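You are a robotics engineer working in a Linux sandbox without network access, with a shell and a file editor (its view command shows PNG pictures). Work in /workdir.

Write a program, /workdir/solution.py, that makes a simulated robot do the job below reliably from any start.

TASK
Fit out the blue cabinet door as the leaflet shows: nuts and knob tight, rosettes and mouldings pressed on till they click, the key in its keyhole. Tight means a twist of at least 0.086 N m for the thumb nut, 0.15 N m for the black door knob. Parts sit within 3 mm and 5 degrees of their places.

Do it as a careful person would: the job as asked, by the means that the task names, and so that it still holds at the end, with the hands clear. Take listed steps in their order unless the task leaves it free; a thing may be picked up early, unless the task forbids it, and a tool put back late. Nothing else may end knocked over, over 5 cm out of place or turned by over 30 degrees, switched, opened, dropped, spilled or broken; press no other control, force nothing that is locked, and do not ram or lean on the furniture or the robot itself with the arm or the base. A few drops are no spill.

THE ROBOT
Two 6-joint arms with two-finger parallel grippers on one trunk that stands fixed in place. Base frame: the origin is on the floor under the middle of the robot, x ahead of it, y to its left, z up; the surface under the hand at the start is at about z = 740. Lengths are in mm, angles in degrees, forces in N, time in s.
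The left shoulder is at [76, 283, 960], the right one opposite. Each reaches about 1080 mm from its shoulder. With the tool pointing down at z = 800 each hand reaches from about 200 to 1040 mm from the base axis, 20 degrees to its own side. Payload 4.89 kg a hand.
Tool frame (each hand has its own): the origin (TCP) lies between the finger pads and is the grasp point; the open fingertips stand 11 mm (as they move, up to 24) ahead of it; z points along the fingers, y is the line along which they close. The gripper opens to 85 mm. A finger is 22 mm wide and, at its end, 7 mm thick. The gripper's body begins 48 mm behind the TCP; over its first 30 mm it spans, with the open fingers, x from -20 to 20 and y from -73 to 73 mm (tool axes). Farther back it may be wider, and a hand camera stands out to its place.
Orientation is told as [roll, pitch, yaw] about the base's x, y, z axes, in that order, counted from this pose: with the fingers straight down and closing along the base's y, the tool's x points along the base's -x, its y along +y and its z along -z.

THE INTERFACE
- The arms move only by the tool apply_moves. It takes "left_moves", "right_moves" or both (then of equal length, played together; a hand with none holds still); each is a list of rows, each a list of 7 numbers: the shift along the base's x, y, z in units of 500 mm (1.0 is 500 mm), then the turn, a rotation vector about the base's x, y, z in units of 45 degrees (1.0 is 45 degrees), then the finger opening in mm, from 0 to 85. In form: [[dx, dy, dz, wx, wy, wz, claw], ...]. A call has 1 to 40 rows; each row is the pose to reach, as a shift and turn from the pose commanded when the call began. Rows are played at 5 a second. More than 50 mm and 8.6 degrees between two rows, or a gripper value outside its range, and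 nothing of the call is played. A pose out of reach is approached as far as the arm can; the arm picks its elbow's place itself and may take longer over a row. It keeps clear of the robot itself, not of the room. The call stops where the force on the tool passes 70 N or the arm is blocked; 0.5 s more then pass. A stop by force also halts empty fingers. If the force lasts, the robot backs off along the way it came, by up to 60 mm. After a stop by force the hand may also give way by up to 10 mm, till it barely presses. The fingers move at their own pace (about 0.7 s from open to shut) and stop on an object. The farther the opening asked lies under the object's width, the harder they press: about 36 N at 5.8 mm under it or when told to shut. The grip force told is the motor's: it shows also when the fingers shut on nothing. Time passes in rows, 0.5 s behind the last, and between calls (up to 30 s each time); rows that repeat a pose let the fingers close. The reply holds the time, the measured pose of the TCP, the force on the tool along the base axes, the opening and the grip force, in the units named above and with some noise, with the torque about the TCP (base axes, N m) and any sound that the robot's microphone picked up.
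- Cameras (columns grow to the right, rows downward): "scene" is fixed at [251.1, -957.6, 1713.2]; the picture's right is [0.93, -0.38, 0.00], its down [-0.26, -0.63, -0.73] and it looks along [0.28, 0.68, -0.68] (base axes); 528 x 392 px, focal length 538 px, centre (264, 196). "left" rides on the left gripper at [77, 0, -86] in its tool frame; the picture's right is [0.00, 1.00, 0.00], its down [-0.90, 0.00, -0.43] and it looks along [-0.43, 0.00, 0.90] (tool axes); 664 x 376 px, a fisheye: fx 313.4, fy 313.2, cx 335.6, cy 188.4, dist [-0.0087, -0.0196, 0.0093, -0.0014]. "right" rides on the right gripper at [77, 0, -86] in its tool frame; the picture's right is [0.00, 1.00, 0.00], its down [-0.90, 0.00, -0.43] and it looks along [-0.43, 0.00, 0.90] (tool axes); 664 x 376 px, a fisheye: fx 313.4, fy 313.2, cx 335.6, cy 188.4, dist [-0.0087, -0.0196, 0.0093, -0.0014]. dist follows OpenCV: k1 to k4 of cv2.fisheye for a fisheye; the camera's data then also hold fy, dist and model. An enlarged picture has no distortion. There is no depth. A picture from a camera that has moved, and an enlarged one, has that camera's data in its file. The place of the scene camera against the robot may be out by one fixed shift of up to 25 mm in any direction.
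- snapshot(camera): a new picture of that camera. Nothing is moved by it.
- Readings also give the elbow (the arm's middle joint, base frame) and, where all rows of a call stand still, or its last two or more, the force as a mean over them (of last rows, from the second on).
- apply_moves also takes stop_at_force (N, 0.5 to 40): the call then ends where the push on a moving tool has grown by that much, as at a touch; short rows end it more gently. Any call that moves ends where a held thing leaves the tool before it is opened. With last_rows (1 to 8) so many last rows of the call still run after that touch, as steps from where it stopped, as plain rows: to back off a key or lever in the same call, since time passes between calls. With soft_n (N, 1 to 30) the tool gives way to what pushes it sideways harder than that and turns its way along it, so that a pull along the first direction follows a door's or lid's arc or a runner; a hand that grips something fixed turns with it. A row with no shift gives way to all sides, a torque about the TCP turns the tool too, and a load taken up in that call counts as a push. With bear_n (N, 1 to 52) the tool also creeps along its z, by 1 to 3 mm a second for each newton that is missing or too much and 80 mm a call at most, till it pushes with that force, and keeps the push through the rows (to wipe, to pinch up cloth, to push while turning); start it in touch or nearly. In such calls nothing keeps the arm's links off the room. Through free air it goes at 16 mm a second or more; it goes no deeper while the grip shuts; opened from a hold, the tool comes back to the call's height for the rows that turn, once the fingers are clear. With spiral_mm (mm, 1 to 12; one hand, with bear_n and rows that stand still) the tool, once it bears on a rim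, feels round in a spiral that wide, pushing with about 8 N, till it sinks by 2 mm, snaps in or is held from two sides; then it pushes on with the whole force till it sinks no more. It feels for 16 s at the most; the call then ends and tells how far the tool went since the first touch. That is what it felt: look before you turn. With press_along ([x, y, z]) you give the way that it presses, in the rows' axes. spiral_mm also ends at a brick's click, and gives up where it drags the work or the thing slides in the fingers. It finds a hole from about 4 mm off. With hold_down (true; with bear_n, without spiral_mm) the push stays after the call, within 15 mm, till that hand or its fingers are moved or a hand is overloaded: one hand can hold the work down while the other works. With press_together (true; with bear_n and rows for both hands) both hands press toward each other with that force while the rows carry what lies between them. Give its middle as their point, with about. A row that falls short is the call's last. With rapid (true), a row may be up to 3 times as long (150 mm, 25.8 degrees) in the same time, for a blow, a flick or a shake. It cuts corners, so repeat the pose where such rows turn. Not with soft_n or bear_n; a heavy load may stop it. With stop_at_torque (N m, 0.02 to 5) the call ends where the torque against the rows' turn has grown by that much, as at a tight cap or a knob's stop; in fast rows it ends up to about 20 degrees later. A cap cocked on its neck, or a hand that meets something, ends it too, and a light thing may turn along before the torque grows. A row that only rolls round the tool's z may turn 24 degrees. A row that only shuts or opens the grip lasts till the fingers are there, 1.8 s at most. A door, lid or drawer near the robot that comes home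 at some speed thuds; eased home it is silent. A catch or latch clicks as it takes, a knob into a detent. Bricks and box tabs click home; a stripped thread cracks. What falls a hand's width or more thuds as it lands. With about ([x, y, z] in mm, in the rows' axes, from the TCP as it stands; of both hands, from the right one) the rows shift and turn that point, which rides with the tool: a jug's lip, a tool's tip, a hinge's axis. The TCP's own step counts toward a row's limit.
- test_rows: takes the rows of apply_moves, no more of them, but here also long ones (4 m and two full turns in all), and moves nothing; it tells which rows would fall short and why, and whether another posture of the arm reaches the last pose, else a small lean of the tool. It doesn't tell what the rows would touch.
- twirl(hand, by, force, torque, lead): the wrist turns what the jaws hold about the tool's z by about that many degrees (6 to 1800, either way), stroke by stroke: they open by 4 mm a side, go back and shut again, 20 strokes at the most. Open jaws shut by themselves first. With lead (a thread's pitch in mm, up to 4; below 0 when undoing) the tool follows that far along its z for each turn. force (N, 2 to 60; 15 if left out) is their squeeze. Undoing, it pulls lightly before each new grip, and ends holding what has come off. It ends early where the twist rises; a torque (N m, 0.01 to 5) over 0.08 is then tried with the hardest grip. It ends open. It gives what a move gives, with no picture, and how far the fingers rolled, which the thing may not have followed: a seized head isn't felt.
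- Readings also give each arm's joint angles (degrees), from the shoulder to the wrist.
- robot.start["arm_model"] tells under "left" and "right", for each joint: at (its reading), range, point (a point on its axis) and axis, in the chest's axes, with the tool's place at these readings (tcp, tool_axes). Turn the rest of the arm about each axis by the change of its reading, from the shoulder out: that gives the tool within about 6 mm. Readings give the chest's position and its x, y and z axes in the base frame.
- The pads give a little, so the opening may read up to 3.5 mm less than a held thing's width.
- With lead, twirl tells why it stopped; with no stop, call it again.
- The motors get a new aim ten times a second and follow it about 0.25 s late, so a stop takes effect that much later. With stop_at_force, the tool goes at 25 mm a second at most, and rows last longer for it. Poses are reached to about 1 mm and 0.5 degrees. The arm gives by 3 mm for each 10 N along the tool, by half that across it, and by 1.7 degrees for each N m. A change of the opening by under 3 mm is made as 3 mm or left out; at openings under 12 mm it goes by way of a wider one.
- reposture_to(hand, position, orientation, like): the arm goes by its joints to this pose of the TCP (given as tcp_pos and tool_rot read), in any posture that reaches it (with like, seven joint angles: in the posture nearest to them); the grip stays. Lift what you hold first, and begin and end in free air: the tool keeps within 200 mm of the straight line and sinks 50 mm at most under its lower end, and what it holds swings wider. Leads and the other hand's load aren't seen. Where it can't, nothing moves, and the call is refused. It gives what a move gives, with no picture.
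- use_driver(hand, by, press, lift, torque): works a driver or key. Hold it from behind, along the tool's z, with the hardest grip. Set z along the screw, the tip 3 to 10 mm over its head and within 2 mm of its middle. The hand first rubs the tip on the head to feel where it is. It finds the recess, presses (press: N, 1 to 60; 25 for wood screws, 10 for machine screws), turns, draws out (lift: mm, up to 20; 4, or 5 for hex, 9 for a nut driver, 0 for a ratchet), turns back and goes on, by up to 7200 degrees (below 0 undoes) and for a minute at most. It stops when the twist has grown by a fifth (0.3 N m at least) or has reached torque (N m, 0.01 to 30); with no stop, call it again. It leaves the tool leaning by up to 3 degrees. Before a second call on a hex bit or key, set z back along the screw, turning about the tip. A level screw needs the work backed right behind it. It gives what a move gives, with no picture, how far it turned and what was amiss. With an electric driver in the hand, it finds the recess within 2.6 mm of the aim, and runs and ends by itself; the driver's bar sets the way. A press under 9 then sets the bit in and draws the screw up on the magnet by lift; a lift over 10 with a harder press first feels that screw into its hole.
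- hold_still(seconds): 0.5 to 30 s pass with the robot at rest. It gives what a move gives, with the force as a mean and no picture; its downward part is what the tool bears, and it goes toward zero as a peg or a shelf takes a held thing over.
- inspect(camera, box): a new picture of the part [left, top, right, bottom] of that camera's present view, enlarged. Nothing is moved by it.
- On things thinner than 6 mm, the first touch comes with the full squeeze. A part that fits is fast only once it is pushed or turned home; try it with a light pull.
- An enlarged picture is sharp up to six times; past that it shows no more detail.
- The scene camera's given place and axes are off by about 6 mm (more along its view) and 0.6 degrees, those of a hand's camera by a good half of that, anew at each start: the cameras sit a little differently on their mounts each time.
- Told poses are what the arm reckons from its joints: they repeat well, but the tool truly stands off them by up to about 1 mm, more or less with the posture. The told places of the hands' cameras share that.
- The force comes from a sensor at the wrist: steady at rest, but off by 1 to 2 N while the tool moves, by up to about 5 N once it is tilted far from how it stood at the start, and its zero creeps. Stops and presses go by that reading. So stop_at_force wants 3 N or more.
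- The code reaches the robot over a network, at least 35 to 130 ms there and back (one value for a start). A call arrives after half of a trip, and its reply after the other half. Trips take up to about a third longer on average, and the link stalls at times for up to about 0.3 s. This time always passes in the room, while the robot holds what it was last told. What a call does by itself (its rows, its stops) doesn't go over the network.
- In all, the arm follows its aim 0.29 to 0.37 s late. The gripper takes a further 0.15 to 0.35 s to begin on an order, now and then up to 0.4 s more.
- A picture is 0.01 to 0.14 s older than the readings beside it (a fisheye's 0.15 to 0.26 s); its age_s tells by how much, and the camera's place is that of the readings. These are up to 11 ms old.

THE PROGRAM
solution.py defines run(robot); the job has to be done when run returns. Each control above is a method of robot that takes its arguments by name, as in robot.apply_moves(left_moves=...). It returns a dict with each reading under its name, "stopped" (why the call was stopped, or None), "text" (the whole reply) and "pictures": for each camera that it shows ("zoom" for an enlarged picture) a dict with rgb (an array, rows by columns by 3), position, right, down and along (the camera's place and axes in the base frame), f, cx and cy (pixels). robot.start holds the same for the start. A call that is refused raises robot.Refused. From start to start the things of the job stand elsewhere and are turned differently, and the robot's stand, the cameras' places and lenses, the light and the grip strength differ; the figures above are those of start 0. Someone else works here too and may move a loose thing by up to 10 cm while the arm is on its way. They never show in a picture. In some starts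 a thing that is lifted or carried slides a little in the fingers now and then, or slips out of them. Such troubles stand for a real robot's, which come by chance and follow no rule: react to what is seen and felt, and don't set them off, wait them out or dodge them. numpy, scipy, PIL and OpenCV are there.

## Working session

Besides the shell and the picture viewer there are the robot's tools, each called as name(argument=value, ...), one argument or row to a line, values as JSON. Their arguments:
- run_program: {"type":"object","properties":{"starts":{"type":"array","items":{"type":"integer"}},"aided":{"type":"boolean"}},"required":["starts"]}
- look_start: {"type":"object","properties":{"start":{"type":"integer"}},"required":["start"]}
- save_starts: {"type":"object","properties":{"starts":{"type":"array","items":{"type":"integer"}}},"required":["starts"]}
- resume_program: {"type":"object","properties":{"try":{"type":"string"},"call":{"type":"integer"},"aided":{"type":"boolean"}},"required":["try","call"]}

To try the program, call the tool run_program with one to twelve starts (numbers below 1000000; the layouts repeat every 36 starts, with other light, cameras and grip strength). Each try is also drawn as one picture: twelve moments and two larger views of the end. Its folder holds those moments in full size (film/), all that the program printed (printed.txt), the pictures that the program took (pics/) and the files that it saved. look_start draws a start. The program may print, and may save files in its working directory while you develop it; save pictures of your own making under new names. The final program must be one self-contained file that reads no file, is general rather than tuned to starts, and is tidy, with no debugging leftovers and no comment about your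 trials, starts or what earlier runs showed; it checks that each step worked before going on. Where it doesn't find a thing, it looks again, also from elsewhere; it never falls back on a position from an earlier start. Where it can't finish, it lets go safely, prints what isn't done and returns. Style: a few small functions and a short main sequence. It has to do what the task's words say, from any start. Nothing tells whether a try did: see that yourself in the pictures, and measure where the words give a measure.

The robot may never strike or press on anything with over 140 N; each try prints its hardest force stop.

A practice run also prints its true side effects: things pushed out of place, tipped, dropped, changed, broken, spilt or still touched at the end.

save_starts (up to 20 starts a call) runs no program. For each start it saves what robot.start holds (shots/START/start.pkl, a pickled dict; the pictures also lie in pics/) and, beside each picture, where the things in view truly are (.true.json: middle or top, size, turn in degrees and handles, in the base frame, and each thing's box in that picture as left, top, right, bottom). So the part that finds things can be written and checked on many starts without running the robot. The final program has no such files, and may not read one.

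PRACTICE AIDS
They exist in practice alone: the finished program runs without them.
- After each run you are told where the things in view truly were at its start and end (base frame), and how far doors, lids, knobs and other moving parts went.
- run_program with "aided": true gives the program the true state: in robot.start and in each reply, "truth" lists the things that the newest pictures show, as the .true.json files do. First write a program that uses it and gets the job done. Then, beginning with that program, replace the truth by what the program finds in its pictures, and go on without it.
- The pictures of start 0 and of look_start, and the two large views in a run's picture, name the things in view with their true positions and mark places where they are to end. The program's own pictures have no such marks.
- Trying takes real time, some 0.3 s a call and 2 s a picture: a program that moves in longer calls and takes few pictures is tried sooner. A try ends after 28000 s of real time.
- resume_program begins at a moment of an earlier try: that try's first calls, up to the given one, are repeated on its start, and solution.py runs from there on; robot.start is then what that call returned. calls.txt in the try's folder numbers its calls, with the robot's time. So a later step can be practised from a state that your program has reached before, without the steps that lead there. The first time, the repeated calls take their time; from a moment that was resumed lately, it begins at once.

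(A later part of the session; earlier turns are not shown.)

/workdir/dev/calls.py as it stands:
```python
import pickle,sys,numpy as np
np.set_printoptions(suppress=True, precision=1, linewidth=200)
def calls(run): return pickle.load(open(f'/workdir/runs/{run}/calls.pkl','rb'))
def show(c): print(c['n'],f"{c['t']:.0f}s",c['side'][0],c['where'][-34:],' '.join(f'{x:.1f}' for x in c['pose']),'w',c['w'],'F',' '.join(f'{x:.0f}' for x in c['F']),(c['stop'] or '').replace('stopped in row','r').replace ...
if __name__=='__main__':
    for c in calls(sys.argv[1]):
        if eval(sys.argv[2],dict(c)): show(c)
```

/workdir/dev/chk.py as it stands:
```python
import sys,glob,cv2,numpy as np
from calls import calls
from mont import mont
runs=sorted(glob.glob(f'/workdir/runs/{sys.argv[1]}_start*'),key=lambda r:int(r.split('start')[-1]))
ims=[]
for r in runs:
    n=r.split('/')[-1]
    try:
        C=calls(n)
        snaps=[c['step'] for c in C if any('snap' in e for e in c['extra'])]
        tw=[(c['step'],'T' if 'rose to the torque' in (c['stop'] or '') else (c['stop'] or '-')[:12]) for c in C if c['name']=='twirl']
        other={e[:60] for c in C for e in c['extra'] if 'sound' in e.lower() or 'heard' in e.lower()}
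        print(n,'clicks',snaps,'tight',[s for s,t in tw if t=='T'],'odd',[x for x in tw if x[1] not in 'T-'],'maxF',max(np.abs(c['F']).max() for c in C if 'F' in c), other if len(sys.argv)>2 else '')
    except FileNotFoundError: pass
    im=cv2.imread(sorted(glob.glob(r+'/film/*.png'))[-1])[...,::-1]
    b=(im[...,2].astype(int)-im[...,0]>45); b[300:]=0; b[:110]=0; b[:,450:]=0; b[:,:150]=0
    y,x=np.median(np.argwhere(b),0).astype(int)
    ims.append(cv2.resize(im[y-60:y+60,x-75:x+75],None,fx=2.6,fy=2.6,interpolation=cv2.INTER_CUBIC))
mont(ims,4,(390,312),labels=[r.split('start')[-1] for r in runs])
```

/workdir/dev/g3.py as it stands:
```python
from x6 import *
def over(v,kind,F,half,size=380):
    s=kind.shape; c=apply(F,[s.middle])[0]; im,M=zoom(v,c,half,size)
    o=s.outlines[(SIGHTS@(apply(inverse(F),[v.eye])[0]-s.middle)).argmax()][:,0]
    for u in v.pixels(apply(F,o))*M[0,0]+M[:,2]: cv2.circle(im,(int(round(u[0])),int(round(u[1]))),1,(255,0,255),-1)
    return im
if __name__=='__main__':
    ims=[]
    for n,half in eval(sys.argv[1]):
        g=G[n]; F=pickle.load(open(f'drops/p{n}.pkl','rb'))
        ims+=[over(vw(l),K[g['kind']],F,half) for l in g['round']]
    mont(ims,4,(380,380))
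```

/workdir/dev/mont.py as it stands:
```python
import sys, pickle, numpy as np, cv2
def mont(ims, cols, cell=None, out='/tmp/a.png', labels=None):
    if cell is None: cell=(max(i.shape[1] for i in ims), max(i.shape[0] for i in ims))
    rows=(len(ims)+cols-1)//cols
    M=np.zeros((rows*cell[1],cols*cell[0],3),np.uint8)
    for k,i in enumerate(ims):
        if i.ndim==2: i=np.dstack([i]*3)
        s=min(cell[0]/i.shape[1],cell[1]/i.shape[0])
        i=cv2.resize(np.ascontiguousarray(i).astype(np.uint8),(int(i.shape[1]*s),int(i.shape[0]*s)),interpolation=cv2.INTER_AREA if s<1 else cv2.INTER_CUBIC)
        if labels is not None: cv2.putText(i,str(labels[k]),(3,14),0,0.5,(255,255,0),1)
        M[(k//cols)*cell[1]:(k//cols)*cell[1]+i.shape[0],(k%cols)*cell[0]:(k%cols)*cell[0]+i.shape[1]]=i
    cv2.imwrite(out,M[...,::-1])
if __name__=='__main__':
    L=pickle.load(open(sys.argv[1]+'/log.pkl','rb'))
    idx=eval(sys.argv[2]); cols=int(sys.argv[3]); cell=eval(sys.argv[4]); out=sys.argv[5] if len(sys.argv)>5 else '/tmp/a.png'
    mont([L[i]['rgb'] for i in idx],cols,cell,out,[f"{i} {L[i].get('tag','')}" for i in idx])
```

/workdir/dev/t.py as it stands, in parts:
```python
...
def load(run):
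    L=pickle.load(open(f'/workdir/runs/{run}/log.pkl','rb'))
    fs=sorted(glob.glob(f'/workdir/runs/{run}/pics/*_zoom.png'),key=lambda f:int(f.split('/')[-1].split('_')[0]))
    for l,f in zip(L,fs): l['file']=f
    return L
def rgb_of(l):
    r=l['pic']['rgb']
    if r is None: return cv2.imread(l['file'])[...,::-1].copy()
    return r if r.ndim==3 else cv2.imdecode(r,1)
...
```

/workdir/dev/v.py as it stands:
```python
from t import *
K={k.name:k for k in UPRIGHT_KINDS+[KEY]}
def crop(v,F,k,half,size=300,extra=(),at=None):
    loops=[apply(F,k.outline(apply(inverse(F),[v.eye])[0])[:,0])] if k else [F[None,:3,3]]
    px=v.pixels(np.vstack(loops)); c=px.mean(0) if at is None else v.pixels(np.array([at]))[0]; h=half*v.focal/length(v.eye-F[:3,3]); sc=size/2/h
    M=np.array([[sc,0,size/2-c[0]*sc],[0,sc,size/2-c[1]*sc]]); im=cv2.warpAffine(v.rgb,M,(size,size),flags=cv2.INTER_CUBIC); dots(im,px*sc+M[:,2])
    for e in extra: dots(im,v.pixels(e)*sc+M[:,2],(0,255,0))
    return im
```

```bash
cd /workdir/dev; python chk.py 031 x
```

```text
031_start36 clicks [9, 10, 11, 12, 13, 14, 15, 16] tight [2, 2, 3, 3, 4, 4, 5, 5, 7, 7] odd [] maxF 36.0 {'heard: thud', 'heard: snap'}
031_start40 clicks [9, 10, 11, 12, 13, 14, 15, 16] tight [2, 2, 3, 3, 4, 4, 5, 5, 7, 7] odd [] maxF 35.6 {'heard: thud', 'heard: snap'}
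031_start43 clicks [9, 10, 11, 12, 13, 14, 15, 16] tight [2, 2, 3, 3, 4, 4, 5, 5, 7, 7] odd [] maxF 36.5 {'heard: thud', 'heard: snap'}
031_start44 clicks [9, 10, 11, 12, 13, 14, 15, 16] tight [2, 2, 3, 3, 4, 4, 5, 5, 7, 7] odd [] maxF 35.9 {'heard: thud', 'heard: snap'}
031_start46 clicks [9, 10, 11, 12, 13, 14, 15, 16] tight [2, 2, 3, 3, 4, 4, 5, 5, 7, 7] odd [] maxF 36.8 {'heard: snap'}
031_start49 clicks [9, 10, 11, 12, 13, 14, 15, 16] tight [2, 2, 3, 3, 4, 4, 5, 5, 7, 7] odd [] maxF 36.0 {'heard: snap'}
031_start52 clicks [9, 10, 11, 12, 13, 14, 15, 16] tight [2, 2, 3, 3, 4, 4, 5, 5, 7, 7] odd [] maxF 36.2 {'heard: thud', 'heard: snap'}
031_start53 clicks [9, 10, 11, 12, 13, 14, 15, 16] tight [2, 2, 3, 3, 4, 4, 5, 5, 7, 7] odd [] maxF 35.9 {'heard: thud', 'heard: snap'}
031_start75 clicks [9, 10, 11, 12, 13, 14, 15, 16] tight [2, 2, 3, 3, 4, 4, 5, 5, 7, 7] odd [] maxF 36.0 {'heard: thud', 'heard: snap'}
031_start81 clicks [9, 10, 11, 12, 13, 14, 15, 16] tight [2, 2, 3, 3, 4, 4, 5, 5, 7, 7] odd [] maxF 36.4 {'heard: thud', 'heard: pop', 'heard: snap'}
031_start86 clicks [9, 10, 11, 12] tight [2, 2, 3, 3, 4, 4, 5, 5, 7, 7] odd [] maxF 23.9 {'heard: snap'}
031_start91 clicks [9, 10, 11, 12, 13] tight [2, 2, 3, 3, 4, 4, 5, 5, 7, 7] odd [] maxF 35.1 {'heard: thud', 'heard: snap'}
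```

```bash
cd /workdir; for s in 43 46 49 52 81 86 91; do echo "== $s"; n=$(grep -c . runs/031_start$s/told.txt); grep -v survey runs/031_start$s/told.txt | awk -v s=$s '{print}' | sed 's/array//; s/; the commanded.*//; s/  */ /g' | tail -$( [ $s = 86 -o $s = 91 ] && echo 26 || echo 14 ) | cut -c1-125; done
```

```text
== 43
[1896 3982s] examine key [294. 576. 749.] (([304.2, 577.4, 747.3]), 'tilt 79 q 0.38')
[1896 3982s] a key cannot be reached
[1908 3998s] examine key [304. 577. 747.] (([323.8, 564.5, 763.5]), 'tilt 142 q 0.45')
[1928 4035s] examine key [324. 564. 763.] False
[1928 4035s] search key
[1952 4066s] examine key [266. 571. 756.] False
[1964 4079s] examine key [291. 568. 760.] False
[1976 4091s] examine key [253. 573. 752.] (([266.8, 576.1, 750. ]), 'tilt 77 q 0.35')
[1976 4091s] a key cannot be reached
[1988 4108s] examine key [267. 576. 750.] (([274.1, 577. , 747.2]), 'tilt 85 q 0.42')
[1988 4108s] a key cannot be reached
[2000 4124s] examine key [274. 577. 747.] (([291.4, 577.3, 746.8]), 'tilt 84 q 0.38')
[2000 4124s] a key cannot be reached
[2000 4124s] Stopped: a key could not be fitted. Not fitted: key
== 46
[1565 3754s] put_down key
[1586 3791s] examine key [445. 10. 744.] (([444.7, 11.4, 744.1]), 'tilt 90 q 0.56')
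[1596 3814s] put_down key
[1615 3843s] examine key [445. -65. 744.] (([445. , -64.1, 744.2]), 'tilt 90 q 0.64')
[1626 3870s] put_down key
[1646 3903s] examine key [420. 60. 744.] (([419.4, 60.9, 744.2]), 'tilt 89 q 0.56')
[1655 3924s] put_down key
[1675 3956s] examine key [420. 110. 744.] (([419.8, 111.2, 744.1]), 'tilt 90 q 0.61')
[1685 3981s] put_down key
[1705 4014s] examine key [445. 110. 744.] (([444.4, 110.6, 744.2]), 'tilt 90 q 0.56')
[1715 4038s] put_down key
[1736 4075s] examine key [445. 35. 744.] (([445.4, 35.3, 744.2]), 'tilt 90 q 0.59')
[1747 4101s] put_down key
[1754 4112s] Stopped: a key could not be fitted. Not fitted: key
== 49
[1098 2942s] put_down key
[1118 2975s] examine key [545. -15. 744.] (([545.2, -15.3, 744.1]), 'tilt 90 q 0.62')
[1128 2999s] put_down key
[1147 3028s] examine key [520. -65. 744.] (([519.4, -65. , 744.1]), 'tilt 90 q 0.65')
[1158 3055s] put_down key
[1178 3087s] examine key [495. 10. 744.] (([494.8, 9.8, 744.1]), 'tilt 90 q 0.60')
[1189 3114s] put_down key
[1209 3145s] examine key [520. -15. 744.] (([519.9, -14.9, 744.2]), 'tilt 90 q 0.62')
[1220 3172s] put_down key
[1240 3202s] examine key [545. 10. 744.] (([544.4, 9.6, 744.1]), 'tilt 90 q 0.63')
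[1250 3226s] put_down key
[1269 3254s] examine key [495. -40. 744.] (([495.2, -40.1, 744.1]), 'tilt 90 q 0.61')
[1278 3275s] put_down key
[1285 3286s] Stopped: a key could not be fitted. Not fitted: key
== 52
[2136 5031s] put_down key
[2157 5070s] examine key [571. 10. 744.] (([571.1, 8.7, 743.1]), 'tilt 89 q 0.58')
[2167 5092s] put_down key
[2188 5126s] examine key [546. 60. 744.] (([545.7, 59.6, 744.2]), 'tilt 89 q 0.56')
[2197 5145s] put_down key
[2218 5181s] examine key [546. -15. 744.] (([546. , -15.2, 743.2]), 'tilt 90 q 0.63')
[2228 5205s] put_down key
[2248 5238s] examine key [596. 60. 744.] (([594.9, 61. , 744.2]), 'tilt 90 q 0.66')
[2258 5263s] put_down key
[2280 5303s] examine key [546. 85. 744.] (([546.8, 84.8, 744.2]), 'tilt 90 q 0.59')
[2290 5327s] put_down key
[2309 5355s] examine key [595. -90. 744.] (([595.3, -91.1, 744.2]), 'tilt 90 q 0.60')
[2319 5379s] put_down key
[2326 5390s] Stopped: a key could not be fitted. Not fitted: key
== 81
[1584 3784s] put_down key
[1603 3812s] examine key [470. -66. 744.] (([469.6, -65.3, 744.2]), 'tilt 90 q 0.56')
[1614 3838s] put_down key
[1634 3868s] examine key [470. -91. 744.] (([469.2, -89.7, 744.1]), 'tilt 90 q 0.63')
[1644 3891s] put_down key
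[1665 3926s] examine key [420. 9. 744.] (([420.5, 9.2, 744.2]), 'tilt 90 q 0.57')
[1675 3950s] put_down key
[1694 3978s] examine key [470. -66. 744.] (([469.2, -65. , 744.1]), 'tilt 90 q 0.63')
[1704 4002s] put_down key
[1723 4030s] examine key [495. -66. 744.] (([494.3, -65.1, 744.1]), 'tilt 90 q 0.58')
[1734 4056s] put_down key
[1754 4087s] examine key [445. -91. 744.] (([444.5, -90. , 744.1]), 'tilt 90 q 0.63')
[1764 4111s] put_down key
[1771 4121s] Stopped: a key could not be fitted. Not fitted: key
== 86
[1229 3419s] examine short moulding [706. 174. 748.] False
[1242 3447s] examine short moulding [678. 174. 748.] False
[1294 3570s] examine short moulding [816. 159. 750.] False
[1307 3599s] examine short moulding [816. 81. 750.] False
[1339 3667s] examine short moulding [ 219. -169. 765.] False
[1382 3764s] examine short moulding [ 753. -213. 756.] False
[1396 3794s] examine short moulding [ 696. -326. 763.] (([ 696.1, -320.3, 755.9]), 'tilt 3 q 0.38')
[1405 3819s] the short moulding is not in the fingers as it should be
[1407 3823s] search short moulding
[1432 3872s] examine short moulding [ 755. -270. 756.] (([ 755. , -246.3, 756.3]), 'tilt 1 q 0.37')
[1440 3894s] the short moulding is not in the fingers as it should be
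[1442 3898s] search short moulding
[1468 3954s] examine short moulding [ 696. -294. 756.] (([ 696.7, -293.6, 755.8]), 'tilt 2 q 0.36')
[1476 3974s] the short moulding is not in the fingers as it should be
[1478 3978s] search short moulding
[1504 4031s] examine short moulding [ 760. -264. 757.] (([ 755.1, -261.5, 778.9]), 'tilt 21 q 0.36')
[1512 4052s] the short moulding is not in the fingers as it should be
[1515 4056s] search short moulding
[1541 4111s] examine short moulding [ 692. -293. 756.] (([ 694.4, -330.9, 757.7]), 'tilt 29 q 0.37')
[1550 4132s] put_down short moulding
[1554 4142s] the right arm was stopped in row 3 (right hand): the force on the tool changed by as much as was asked
[1555 4143s] put_down short moulding
[1559 4150s] the right arm was stopped in row 4 (right hand): the force on the tool changed by as much as was asked
[1559 4150s] Stopped: a short moulding could not be fitted. Not fitted: short moulding, short moulding, long moulding, long m
[1560 4151s] put_down short moulding
[1563 4157s] the right arm was stopped in row 1 (right hand): the force on the tool changed by as much as was asked
== 91
[1388 3572s] search short moulding
[1414 3609s] examine short moulding [1101. -495. 778.] (([1130.7, -476.6, 752.4]), 'tilt 18 q 0.49')
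[1414 3609s] a short moulding cannot be reached
[1426 3623s] examine short moulding [1131. -477. 752.] (([1131.9, -474.9, 750.7]), 'tilt 24 q 0.50')
[1426 3623s] a short moulding cannot be reached
[1438 3637s] examine short moulding [1132. -475. 751.] (([1133.1, -440.1, 749.6]), 'tilt 24 q 0.46')
[1438 3637s] a short moulding cannot be reached
[1450 3652s] examine short moulding [1133. -440. 750.] (([1130.9, -436.4, 751.7]), 'tilt 22 q 0.49')
[1450 3652s] a short moulding cannot be reached
[1462 3667s] examine short moulding [1131. -436. 752.] (([1132. , -460.3, 750.9]), 'tilt 21 q 0.46')
[1462 3667s] a short moulding cannot be reached
[1474 3683s] examine short moulding [1132. -460. 751.] (([1133.6, -440.2, 749.5]), 'tilt 15 q 0.52')
[1474 3683s] a short moulding cannot be reached
[1486 3698s] examine short moulding [1134. -440. 749.] (([1134. , -431.9, 749.3]), 'tilt 16 q 0.48')
[1486 3698s] a short moulding cannot be reached
[1498 3713s] examine short moulding [1134. -432. 749.] (([1130.7, -468.5, 752.1]), 'tilt 24 q 0.52')
[1498 3713s] a short moulding cannot be reached
[1510 3728s] examine short moulding [1131. -468. 752.] (([1130.8, -483.5, 752. ]), 'tilt 23 q 0.50')
[1510 3728s] a short moulding cannot be reached
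[1522 3743s] examine short moulding [1131. -484. 752.] (([1132.3, -451.2, 750.8]), 'tilt 17 q 0.50')
[1522 3743s] a short moulding cannot be reached
[1534 3758s] examine short moulding [1132. -451. 751.] (([1113.2, -459.9, 769.2]), 'tilt 24 q 0.52')
[1534 3758s] a short moulding cannot be reached
[1546 3773s] examine short moulding [1113. -460. 769.] (([1133.5, -410.4, 749.4]), 'tilt 22 q 0.51')
[1546 3773s] a short moulding cannot be reached
[1546 3773s] Stopped: a short moulding could not be fitted. Not fitted: short moulding, long moulding, long moulding, key
```

```bash
cd /workdir/dev; cat b2.py k7.py; for s in 43 86 91; do echo "== $s"; grep -v survey ../runs/031_start$s/told.txt | sed 's/array//; s/; the commanded.*//; s/  */ /g' | awk -v s=$s '(s==43 && /key/) || (s!=43 && /mould/)' | head -12 | cut -c1-125; done; python calls.py 031_start81 "any('pop' in e for e in extra)"
```

```text
from b1 import *
def bench_at(run,n):
    L=load(run); l=[l for l in L if l['n']<=n][-1]
    b=Bench.__new__(Bench); b.arms=[Arm(R,'right'),Arm(R,'left')]
    for a in b.arms: a.door=[x for x in L if x['side']==a.side and x['door'] is not None][-1]['door']
    b.door,b.leaflet,b.fixtures=b.arms[1].door,l['leaflet'],[]
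    b.fitted=[Part(K[k],p) for k,p in l['fitted']]
    b.stock=Counter(HOLDER if seat.kind is KEY else seat.kind for seat in SEATS[len(b.fitted):]) if len(b.fitted)<17 else Counter([KEY])
    b.seen=[Part(K[k],p,q,s,s and not Part(K[k],p).upright) for k,p,q,s in l['seen']]
    b.duds,b.last_seen,b.held,b.setbacks=[],{},None,0
    return b,l,L
from b2 import *
rng=np.random.default_rng(int(sys.argv[1]))
for run in sys.argv[2:]:
  b,l,L=bench_at(run,10**6); b.fitted=[Part(s.kind,b.door@s.place) for s in SEATS[:17]]; b.stock=Counter([KEY]); seat=SEATS[-1]
  print(run,poses_of(b.door).round())
  for i in range(6):
    while True:
        x,y=rng.uniform(-300,200),rng.uniform(-400,400); s=1 if i%2 else -1
        pl=KEY.shape.settled((b.door@frame(x,y,0,rng.uniform(0,360))@frame(roll=90*s))[None]); pl=KEY.shape.stood(pl,TABLE)[0]
        part=Part(KEY,pl,0.9,True,True)
        if b.room(part,pl[None],[])[0]>3: break
    msg=f'  face {s} at {x:.0f} {y:.0f} '; t=time.time()
    for k in range(4):
        b.seen=[part]; p=b.direct(part,seat)
        if p:
            h=poses_of(part.place@p.grip.hand); g=poses_of(p.goal@p.grip.hand)
            msg+=f'direct {p.arm.side[0]} ease {p.ease:.0f} w {p.grip.width:.1f} lean {h[4]:.0f} goal {g[3:].round()} tip {apply(p.grip.hand,[[0,0,-fingertip(p.grip.width)]])[0].round()}'; break
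        p=b.aside(b.takes(part,pinches(part)))
        if not p: msg+='NO ASIDE'; break
        part=Part(KEY,KEY.shape.stood(KEY.shape.settled(p.goal[None]),TABLE)[0],0.9,True,True); msg+=f'aside(w {p.grip.width:.0f} face {part.place[2,1]:.0f}) '
    print(msg,'%.0fs'%(time.time()-t),flush=True)
== 43
[736 2129s] examine key [717. 288. 779.] False
[736 2129s] search key
[799 2275s] examine key [687. 569. 760.] False
[811 2289s] examine key [623. 570. 757.] False
[823 2302s] examine key [641. 568. 760.] False
[835 2316s] examine key [700. 571. 757.] False
[910 2459s] examine key [939. 574. 755.] False
[922 2472s] examine key [842. 573. 756.] False
[934 2484s] examine key [900. 572. 756.] False
[946 2499s] examine key [863. 571. 757.] False
[998 2602s] examine key [1011. 262. 778.] (([1026.9, 259.2, 748.8]), 'tilt 78 q 0.36')
[998 2602s] a key cannot be reached
== 86
[604 1975s] INJECTED drop of short moulding at [619. 26. 853.]
[604 1975s] search short moulding
[646 2081s] examine short moulding [492. 72. 771.] (([494.3, 106.6, 771.7]), 'tilt 37 q 0.36')
[664 2128s] examine short moulding [494. 107. 772.] (([495.5, 92. , 776.7]), 'tilt 8 q 0.39')
[673 2156s] the short moulding is not in the fingers as it should be
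[675 2160s] search short moulding
[702 2225s] examine short moulding [495. 111. 776.] False
[715 2256s] examine short moulding [495. 78. 776.] False
[728 2285s] examine short moulding [495. 61. 776.] (([495.8, 98.6, 778.7]), 'tilt 0 q 0.39')
[737 2311s] the short moulding is not in the fingers as it should be
[739 2314s] search short moulding
[766 2375s] examine short moulding [495. 92. 776.] False
== 91
[152 257s] put_down short moulding
[171 285s] examine short moulding [ 520. -165. 747.] (([ 519.2, -165.7, 746.7]), 'tilt 0 q 0.61')
[608 1921s] INJECTED drop of short moulding at [692. 29. 854.]
[608 1921s] search short moulding
[634 1982s] examine short moulding [594. 50. 774.] (([595.7, 45.9, 778.7]), 'tilt 0 q 0.38')
[643 2014s] the short moulding is not in the fingers as it should be
[645 2017s] search short moulding
[672 2080s] examine short moulding [595. 57. 777.] False
[685 2110s] examine short moulding [595. 22. 777.] False
[698 2138s] examine short moulding [659. 117. 781.] False
[737 2236s] examine short moulding [ 594. -132. 776.] False
[751 2266s] examine short moulding [ 593. -109. 777.] False
815 2377s r dvance/install/release/let_go/lift 729.4 -39.5 839.5 0.5 -0.1 -85.9 w 24.2 F 0 0 0  ['heard: pop']
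```

```bash
cd /workdir/dev; cat x11.py; python - <<'E'
from t import *
ims=[];lab=[]
for run,a,b in (('031_start43',720,736),('031_start86',604,632),('031_start91',608,622)):
    L=[l for l in load(run) if a<l['n']<=b][:4]
    ims+=[rgb_of(l) for l in L]; lab+=[f"{run[-2:]} {l['n']}" for l in L]
mont(ims,4,(400,400),labels=lab)
E
```

```text
from v import *
from g3 import over
def redo(run,n,kind,point,reps=3,hue=None):
    L=load(run); R=[l for l in L if l['n']<=n and 'look_round' in l['tag']][-4:]
    l=R[0]; point=np.array(point,float)
    ob=[(l['door'],DOOR[:6])]+[(l['leaflet']@p,pr) for p,pr in LEAFLET]+[(p,K[k].solid) for k,p in l['fitted']]+[(p,K[k].solid) for k,p,q,s in l['seen'] if s and length(p[:2,3]-point[:2])>10]
    vs=[vw(x) for x in R]
    for v,x in zip(vs,R): v.table_hue=x.get('hue',np.median(table_hues(v,l['door']),0))
    scans=[Scan(v,kind,point,ob) for v in vs]; r=15+kind.shape.radius/4; ims=[]
    for _ in range(reps):
        t=time.time(); pl=likely_places(scans,scatter(kind.shape,point,r,l['door']),ob,1)
        p,s=best_place(scans,pl); print(poses_of(p),Part(kind,p).middle,'%.2f %.0fs'%(s,time.time()-t))
    mont([over(v,kind,p,kind.shape.radius+8) for v in vs],4,(380,380))
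    return scans,p
if __name__=='__main__':
    scans,p=redo(sys.argv[1],int(sys.argv[2]),K[sys.argv[3]],eval(sys.argv[4]))
```

View /tmp/a.png

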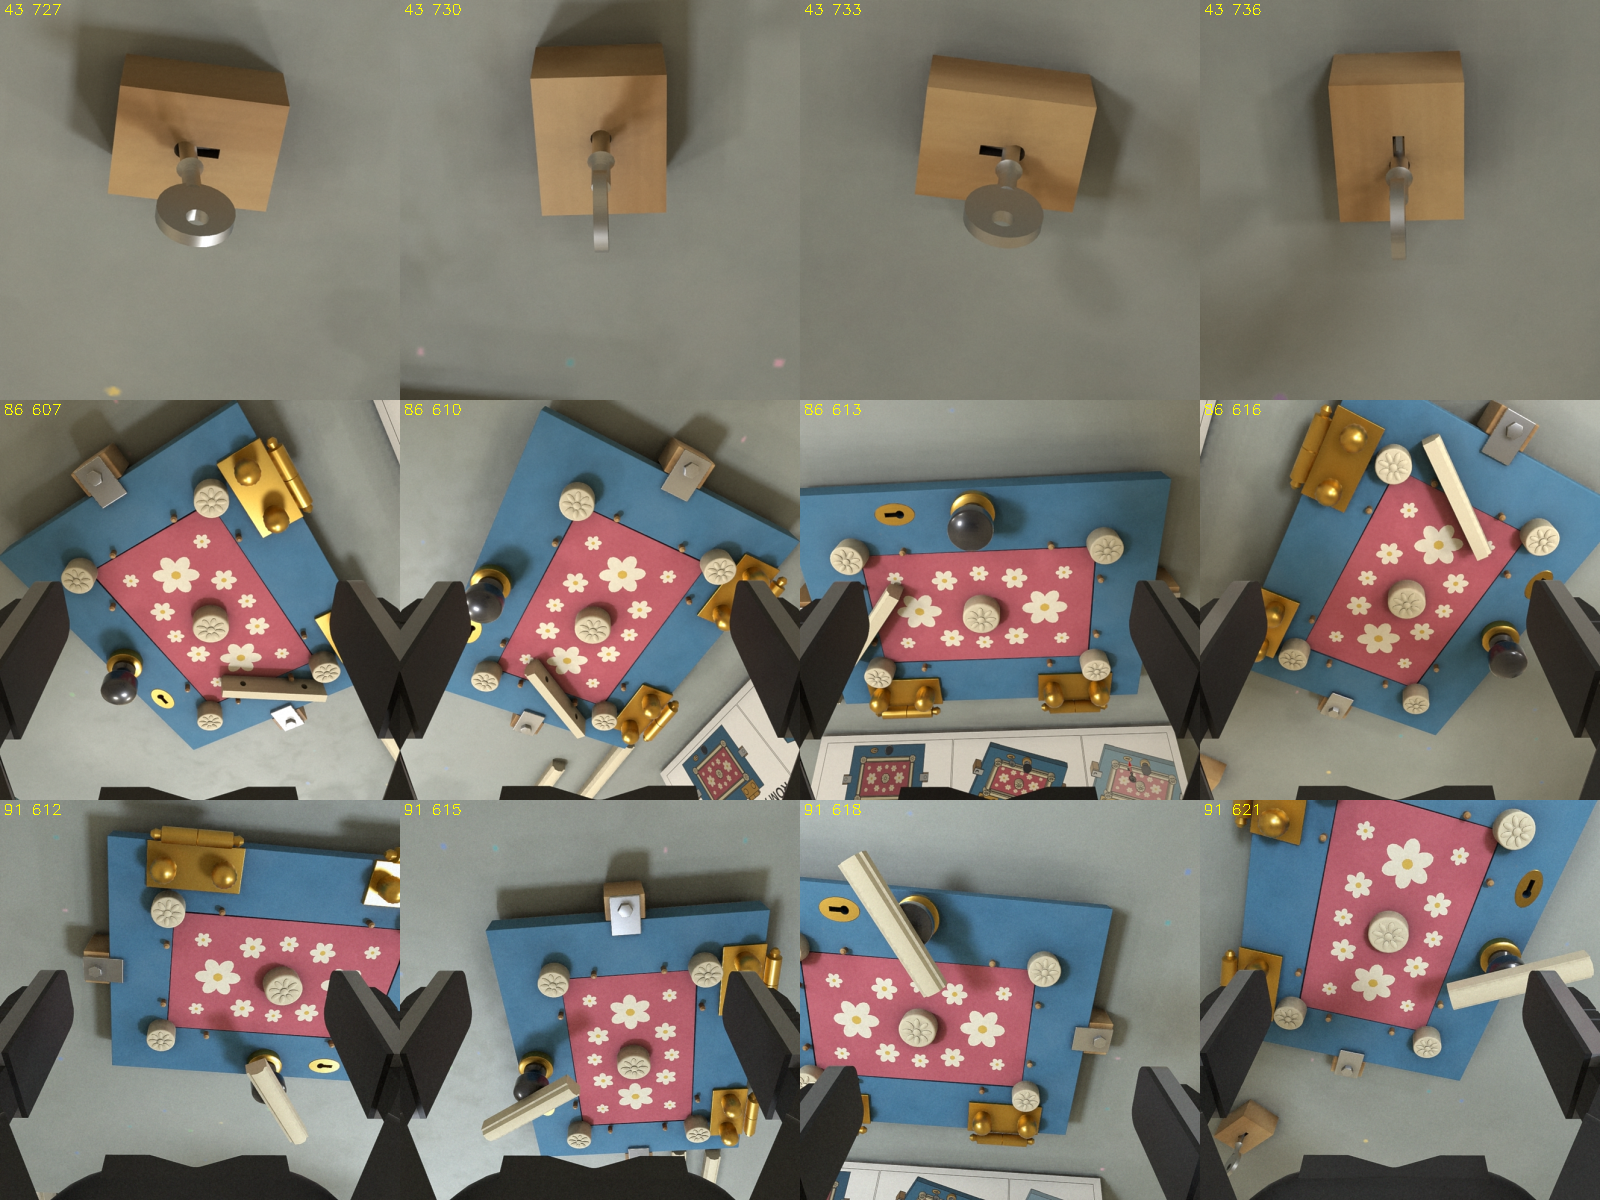

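```bash
cd /workdir; ls; wc -l src/*; cat build.sh; ls runs 2>/dev/null | tail -30; nproc
```

```text
bak
build.sh
dev
pics
runs
shots
solution.py
src
start0
  136 src/a_geometry.py
  166 src/b_arm.py
  191 src/c_view.py
  273 src/d_parts.py
  120 src/e_upright.py
  198 src/f_anyhow.py
  282 src/g_bench.py
  402 src/h_job.py
 1768 total
#!/bin/sh
cd /workdir; cat src/[a-z]_*.py "$@" > solution.py; python -c "import solution"
024_start9
025_start4
026_start4
027_start37
027_start38
027_start39
027_start41
027_start42
027_start45
027_start47
027_start48
027_start50
027_start51
027_start54
027_start55
028_start48
029_start48
030_start48
031_start36
031_start40
031_start43
031_start44
031_start46
031_start49
031_start52
031_start53
031_start75
031_start81
031_start86
031_start91
2
```

```bash
cd /workdir; cat src/a_geometry.py src/b_arm.py
```

```text
"""Fits out the blue cabinet door in the leaflet's order.

Lengths are in mm, angles in degrees. A pose is [x, y, z, roll, pitch, yaw] in the base frame, a frame its 4 x 4
matrix. A hand's frame has its origin at the TCP, the fingers along -z, closing along y, and the camera toward -x.
"""
import itertools
import re
from collections import Counter, namedtuple
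from dataclasses import dataclass
from functools import cache, cached_property

import cv2
import numpy as np
from scipy.spatial import ConvexHull, cKDTree
from scipy.spatial.transform import Rotation

# ---------------------------------------------------------------- geometry

TABLE, DOOR_TOP = 740.0, 772.0
DOWN = np.array([0, 0, -1.0])
RANDOM = np.random.default_rng(0)

# An upright box with rounded corners, in the frame of the thing that it belongs to.
Prism = namedtuple('Prism', 'x y half_x half_y corner bottom top')


def disc(radius, bottom, top, x=0, y=0):
    return Prism(x, y, radius, radius, radius, bottom, top)


def block(x0, x1, y0, y1, bottom, top):
    return Prism((x0 + x1) / 2, (y0 + y1) / 2, abs(x1 - x0) / 2, abs(y1 - y0) / 2, 0, bottom, top)


def frames(poses):
    poses = np.asarray(poses, float)
    result = np.zeros(poses.shape[:-1] + (4, 4))
    turns = Rotation.from_euler('xyz', poses[..., 3:].reshape(-1, 3), degrees=True)
    result[..., :3, :3] = turns.as_matrix().reshape(poses.shape[:-1] + (3, 3))
    result[..., :3, 3], result[..., 3, 3] = poses[..., :3], 1
    return result


def frame(x=0, y=0, z=0, yaw=0, pitch=0, roll=0):
    return frames([x, y, z, roll, pitch, yaw])


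def poses_of(matrices):
    turns = Rotation.from_matrix(matrices[..., :3, :3]).as_euler('xyz', degrees=True)
    return np.concatenate([matrices[..., :3, 3], turns], -1)


def apply(matrices, points):
    return np.asarray(points) @ np.swapaxes(matrices[..., :3, :3], -1, -2) + matrices[..., None, :3, 3]


def inverse(matrix):
    return np.linalg.inv(matrix)


def length(vectors):
    return np.linalg.norm(vectors, axis=-1)


def unit(vectors):
    return vectors / (length(vectors)[..., None] + 1e-9)


def wrap(angle, period=360):
    return (angle + period / 2) % period - period / 2


def raised(pose, height):
    return pose + np.array([0, 0, height, 0, 0, 0])


def rim(prism, z, spacing=3.0):
    """Points round the prism's outline at the height z, counter-clockwise."""
    turn = np.radians(np.linspace(0, 90, 13 if prism.corner else 1))
    corners = [np.array([sx * (prism.half_x - prism.corner), sy * (prism.half_y - prism.corner)])
               + prism.corner * np.c_[np.cos(turn + i * np.pi / 2), np.sin(turn + i * np.pi / 2)]
               for i, (sx, sy) in enumerate([(1, 1), (-1, 1), (-1, -1), (1, -1)])]
    flat = np.vstack(corners) + [prism.x, prism.y]
    return resample(np.c_[flat, np.full(len(flat), z)], spacing)


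def resample(loop, spacing):
    """Evenly spaced points along a closed polygon."""
    loop = np.vstack([loop, loop[0]])
    along = np.r_[0, np.cumsum(length(np.diff(loop, axis=0)))]
    count = max(24, int(along[-1] / spacing))
    steps = (np.arange(count) + 0.5) * along[-1] / count
    return np.stack([np.interp(steps, along, column) for column in loop.T], -1)


def cloud(prisms, spacing=3.0):
    return np.vstack([rim(prism, z, spacing) for prism in prisms for z in (prism.bottom, prism.top)])


def distance(prism, points):
    """Signed distance of the points (in its own frame) from a prism."""
    qx = np.abs(points[..., 0] - prism.x) - prism.half_x + prism.corner
    qy = np.abs(points[..., 1] - prism.y) - prism.half_y + prism.corner
    side = np.hypot(np.maximum(qx, 0), np.maximum(qy, 0)) + np.minimum(np.maximum(qx, qy), 0) - prism.corner
    up = np.maximum(points[..., 2] - prism.top, prism.bottom - points[..., 2])
    return np.hypot(np.maximum(side, 0), np.maximum(up, 0)) + np.minimum(np.maximum(side, up), 0)


def clearance(points, obstacles):
    """Signed distance of the points from the nearest of some obstacles, each a frame with its prisms."""
    points = np.float32(points)
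    return np.min([distance(prism, local) for place, prisms in obstacles
                   for local in [apply(np.float32(inverse(place)), points)] for prism in prisms], 0)


# ---------------------------------------------------------------- the bench, in the frame of the door's top face

STUDS = [(97, y) for y in (107, 63, -63, -107)]
KNOB_STUD, KEYHOLE = (-96, 0), (-96, -58)
CORNERS = [(x, y) for x in (64, -64) for y in (102, -102)]
DOWELS = CORNERS + [(x, y) for x in (64, -64) for y in (60, -60)] + [(x, y) for x in (30, -30) for y in (102, -102)]
DOOR = [block(s * 51, s * 115, -150, 150, -32, 0) for s in (1, -1)] \
    + [block(-115, 115, s * 89, s * 150, -32, 0) for s in (1, -1)] \
    + [block(-18, 18, s * 134, s * 175, -32, 11) for s in (1, -1)] \
    + [disc(3, 0, 13, *stud) for stud in STUDS] + [disc(3, 0, 18, *KNOB_STUD)] \
    + [disc(2.5, 0, 8, *dowel) for dowel in DOWELS]
ROOM = [block(-400, 600, -1200, 700, -90, -32.5),  # table
        block(-900, 600, 620, 900, -90, 1200), block(420, 700, -1200, 900, -90, 1200),  # walls
        block(-116, 124, -800, -470, -32, 65), block(192, 420, -1100, -550, -32, 240)]  # the next work place
TRUNK = block(-250, 170, -500, 500, 0, 1060)  # in the base frame
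WORK_AREA = block(-330, 410, -530, 600, -32, 60)
LEAFLET_AREA = [block(200, 420, -330, 330, -32, 100), block(250, 420, -330, 330, -32, 240)]  # shunned till it is seen
LEAFLET_WIDTH, LEAFLET_HEIGHT = 420, 304
SHEET = frame(pitch=31)  # the leaflet leans back from its foot
LEAFLET = [(SHEET, [block(0, 60, -211, 211, 0, LEAFLET_HEIGHT)]),
           (np.eye(4), [block(0, 195, -211, 211, 0, 3), block(70, 195, -211, 211, 0, 110)])]


# ---------------------------------------------------------------- arms

class Trouble(Exception):
    """A step did not work out, but may be tried again."""


class Lost(Exception):
    """There is no way to go on."""


def fingertip(opening):
    """How far the fingertips stand ahead of the TCP."""
    return np.sqrt(57.15 ** 2 - (opening / 2 - 5.5) ** 2) - 33


def finger(opening, side):
    """Points on one finger's end, in the hand's frame."""
    profile = [(0, 0), (3.5, 0), (7, 0), (10, 6), (13.5, 6), (0, 8), (0, 18), (13.5, 18), (0, 30), (13.5, 30)]
    return np.array([(x, side * (opening / 2 + y), z - fingertip(opening))
                     for x in np.linspace(-11, 11, 5) for y, z in profile])


@cache
def gripper(opening):
    """Balls (x, y, z, radius) in the hand's frame that cover the gripper and its camera, with a margin."""
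    end = np.array([opening / 2, -fingertip(opening)])
    joints = [(12, *end + (8, 46), 9), (7, *end + (16, 37), 7)]
    joints += list(np.linspace((6, *end + (25, 51), 10), (6, 56, 72, 15), 3))
    balls = [(sx * x, sy * y, z, radius) for x, y, z, radius in joints for sx in (1, -1) for sy in (1, -1)]
    balls += [(0, y, 70, 24) for y in (-25, 0, 25)] + [(0, 0, z, 52) for z in (110, 150, 190)]
    balls += [(-80, y, 98, 30) for y in (-15, 15)] + [(42, 0, 102, 28)]
    tips = np.vstack([finger(opening, 1), finger(opening, -1)])
    return np.vstack([np.c_[tips, np.zeros(len(tips))], balls])


class Arm:
    CAMERA = np.array([[0, 0.9031, 0.4292, -77], [1, 0, 0, 0], [0, 0.4292, -0.9031, 86], [0, 0, 0, 1]])

    def __init__(self, robot, side):
        self.robot, self.side, self.reply = robot, side, robot.start
        self.sign = 1 if side == 'left' else -1
        self.shoulder = np.array([60, self.sign * 420, 960.0])
        self.rest = np.array([330, 295 if side == 'left' else -400, 1060, 0, 0, 0.0])
        self.aim, self.claw = self.pose, 85.0  # what was last commanded
        self.camera_error, self.table_hue = np.eye(4), (0, 0)
        self.door = None
        self.clicks = 0

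    def reading(self, name):
        return np.array(self.reply[f'{self.side}_{name}'], float)

    @property
    def pose(self):
        return self.unwound(np.r_[self.reading('tcp_pos'), self.reading('tool_rot')])

    @property
    def width(self):
        return float(self.reading('grip_width'))

    @property
    def resting(self):
        return length(self.pose[:3] - self.rest[:3]) < 20

    def heading(self, wrist):
        out = wrist[..., :2] - self.shoulder[:2]
        return np.arctan2(out[..., 1], out[..., 0]) + self.sign * np.arcsin(np.minimum(133.3 / length(out), 1))

    def unwound(self, poses):
        """The poses with their yaw counted the way round that the wrist can turn."""
        poses = np.array(poses, float)
        heading = np.degrees(self.heading(poses))
        poses[..., 5] = heading + wrap(poses[..., 5] - heading)
        return poses

    def links(self, hands):
        """For each hand frame: balls that cover the wrist and forearm, and how much reach is left."""
        up = hands[:, :3, 2]
        wrist = hands[:, :3, 3] + 242.2 * up
        heading = self.heading(wrist)
        ahead = np.c_[np.cos(heading), np.sin(heading), 0 * heading]
        left = np.cross([0, 0, 1], ahead)
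        axis = unit(np.cross(left, up))
        bend = wrist - 99.7 * axis
        forearm = bend + self.sign * 127 * left
        out, rise = ((bend - self.shoulder) * ahead).sum(1), bend[:, 2] - self.shoulder[2]
        span = np.hypot(out, rise)
        lift = np.arctan2(rise, out) + np.arccos(np.clip((425 ** 2 + span ** 2 - 392 ** 2) / (850 * span), -1, 1))
        elbow = self.shoulder + 425 * (np.cos(lift)[:, None] * ahead + np.sin(lift)[:, None] * [0, 0, 1])
        centres = [wrist, bend] + [forearm + share * (elbow - forearm) for share in (0, 0.25, 0.5, 1)]
        roll = np.degrees(np.arccos(np.clip((axis * hands[:, :3, 0]).sum(1), -1, 1)))
        sideways = np.abs((up * left).sum(1))
        spare = np.minimum.reduce([808 - span, span - 200, out - 40, 172 - roll, 400 * (0.87 - sideways)])
        return np.stack(centres, 1), np.array([68, 68, 70, 62, 62, 78]), spare

    def gaps(self, poses, opening, obstacles, load=None):
        """For each pose, the gap left to each obstacle, and last the reach that is left. Under zero is a clash."""
        hands = frames(np.atleast_2d(poses))
        balls = gripper(opening) if load is None else np.vstack([gripper(opening), np.c_[load, 0 * load[:, 0]]])
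        centres, radii, spare = self.links(hands)
        points = np.concatenate([apply(hands, balls[:, :3]), centres], 1).astype(np.float32)
        radii = np.r_[balls[:, 3], radii]
        gaps = []
        for place, prisms in obstacles:
            local = apply(inverse(place).astype(np.float32), points)
            gaps += [(distance(prism, local) - radii).min(1) for prism in prisms]
        return np.stack(gaps + [spare], 1)

    def call(self, control, **arguments):
        try:
            self.reply = getattr(self.robot, control)(**arguments)
        except self.robot.Refused as refusal:
            raise Trouble(f'a call was refused: {refusal}') from refusal
        self.aim = self.pose
        self.clicks += 'snap' in self.reply['text']
        return self.reply['stopped']

    def play(self, poses, claw=None, **options):
        """One call through these poses. Returns why it was stopped, or None."""
        self.claw = self.claw if claw is None else claw
        here, ahead = frames(self.aim), frames(poses)
        turns = Rotation.from_matrix(ahead[:, :3, :3] @ here[:3, :3].T).as_rotvec(degrees=True)
        rows = np.c_[(ahead[:, :3, 3] - here[:3, 3]) / 500, turns / 45, np.full(len(ahead), self.claw)]
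        stop = self.call('apply_moves', **{self.side + '_moves': rows.tolist()}, **options)
        if not stop and 'bear_n' not in options and length(self.pose - poses[-1]) < 2.5:
            self.aim = 0.6 * poses[-1] + 0.4 * self.pose  # friction makes a single reading differ by chance
        return stop

    def move(self, target, claw=None, step=44, **options):
        """Goes in a straight line. Returns why the move was stopped, or None."""
        way = line(self.aim, self.unwound(target), step)
        rows = 20 if length(way[-1, 3:] - way[0, 3:]) > 160 else 40
        for first in range(0, len(way), rows):
            stop = self.play(way[first:first + rows], claw, **options)
            if stop:
                return stop
        return None

    def reach(self, target, claw=None, **options):
        """A move that has to get there."""
        stop = self.move(target, claw, **options)
        if stop:
            raise Trouble(f'the {self.side} arm was {stop}')

    def stay(self, claw=None, rows=3, **options):
        return self.play([self.aim] * rows, claw, **options)

    def picture(self, point=None, radius=0):
        """An enlarged picture, taken at rest, of the middle of the camera's view or of a ball round a point."""
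        self.stay(rows=1)
        middle, half = np.array([336, 188]), 188
        if point is not None:
            local = apply(inverse(frames(self.pose) @ self.CAMERA), [point])[0]
            half = np.clip(313 * radius / length(local), 75, 188)
            off_axis = 313 * unit(local[:2]) * np.arccos(unit(local)[2])
            middle = np.clip(middle + off_axis, half, 2 * middle - half - [8, 0])
        reply = self.robot.inspect(camera=self.side, box=[int(side) for side in (*middle - half, *middle + half)])
        return View(reply['pictures']['zoom'], self.camera_error, frames(self.pose), self.width, self.table_hue)


def line(start, end, step=44):
    """Poses on the straight way to the end, no farther apart than a row may be."""
    roll, pitch, yaw = np.abs(end[3:] - start[3:])
    count = int(max(length(end[:3] - start[:3]) / step, np.hypot(roll + yaw, pitch) / 7.5)) + 1
    return np.linspace(start, end, count + 1)[1:]
```

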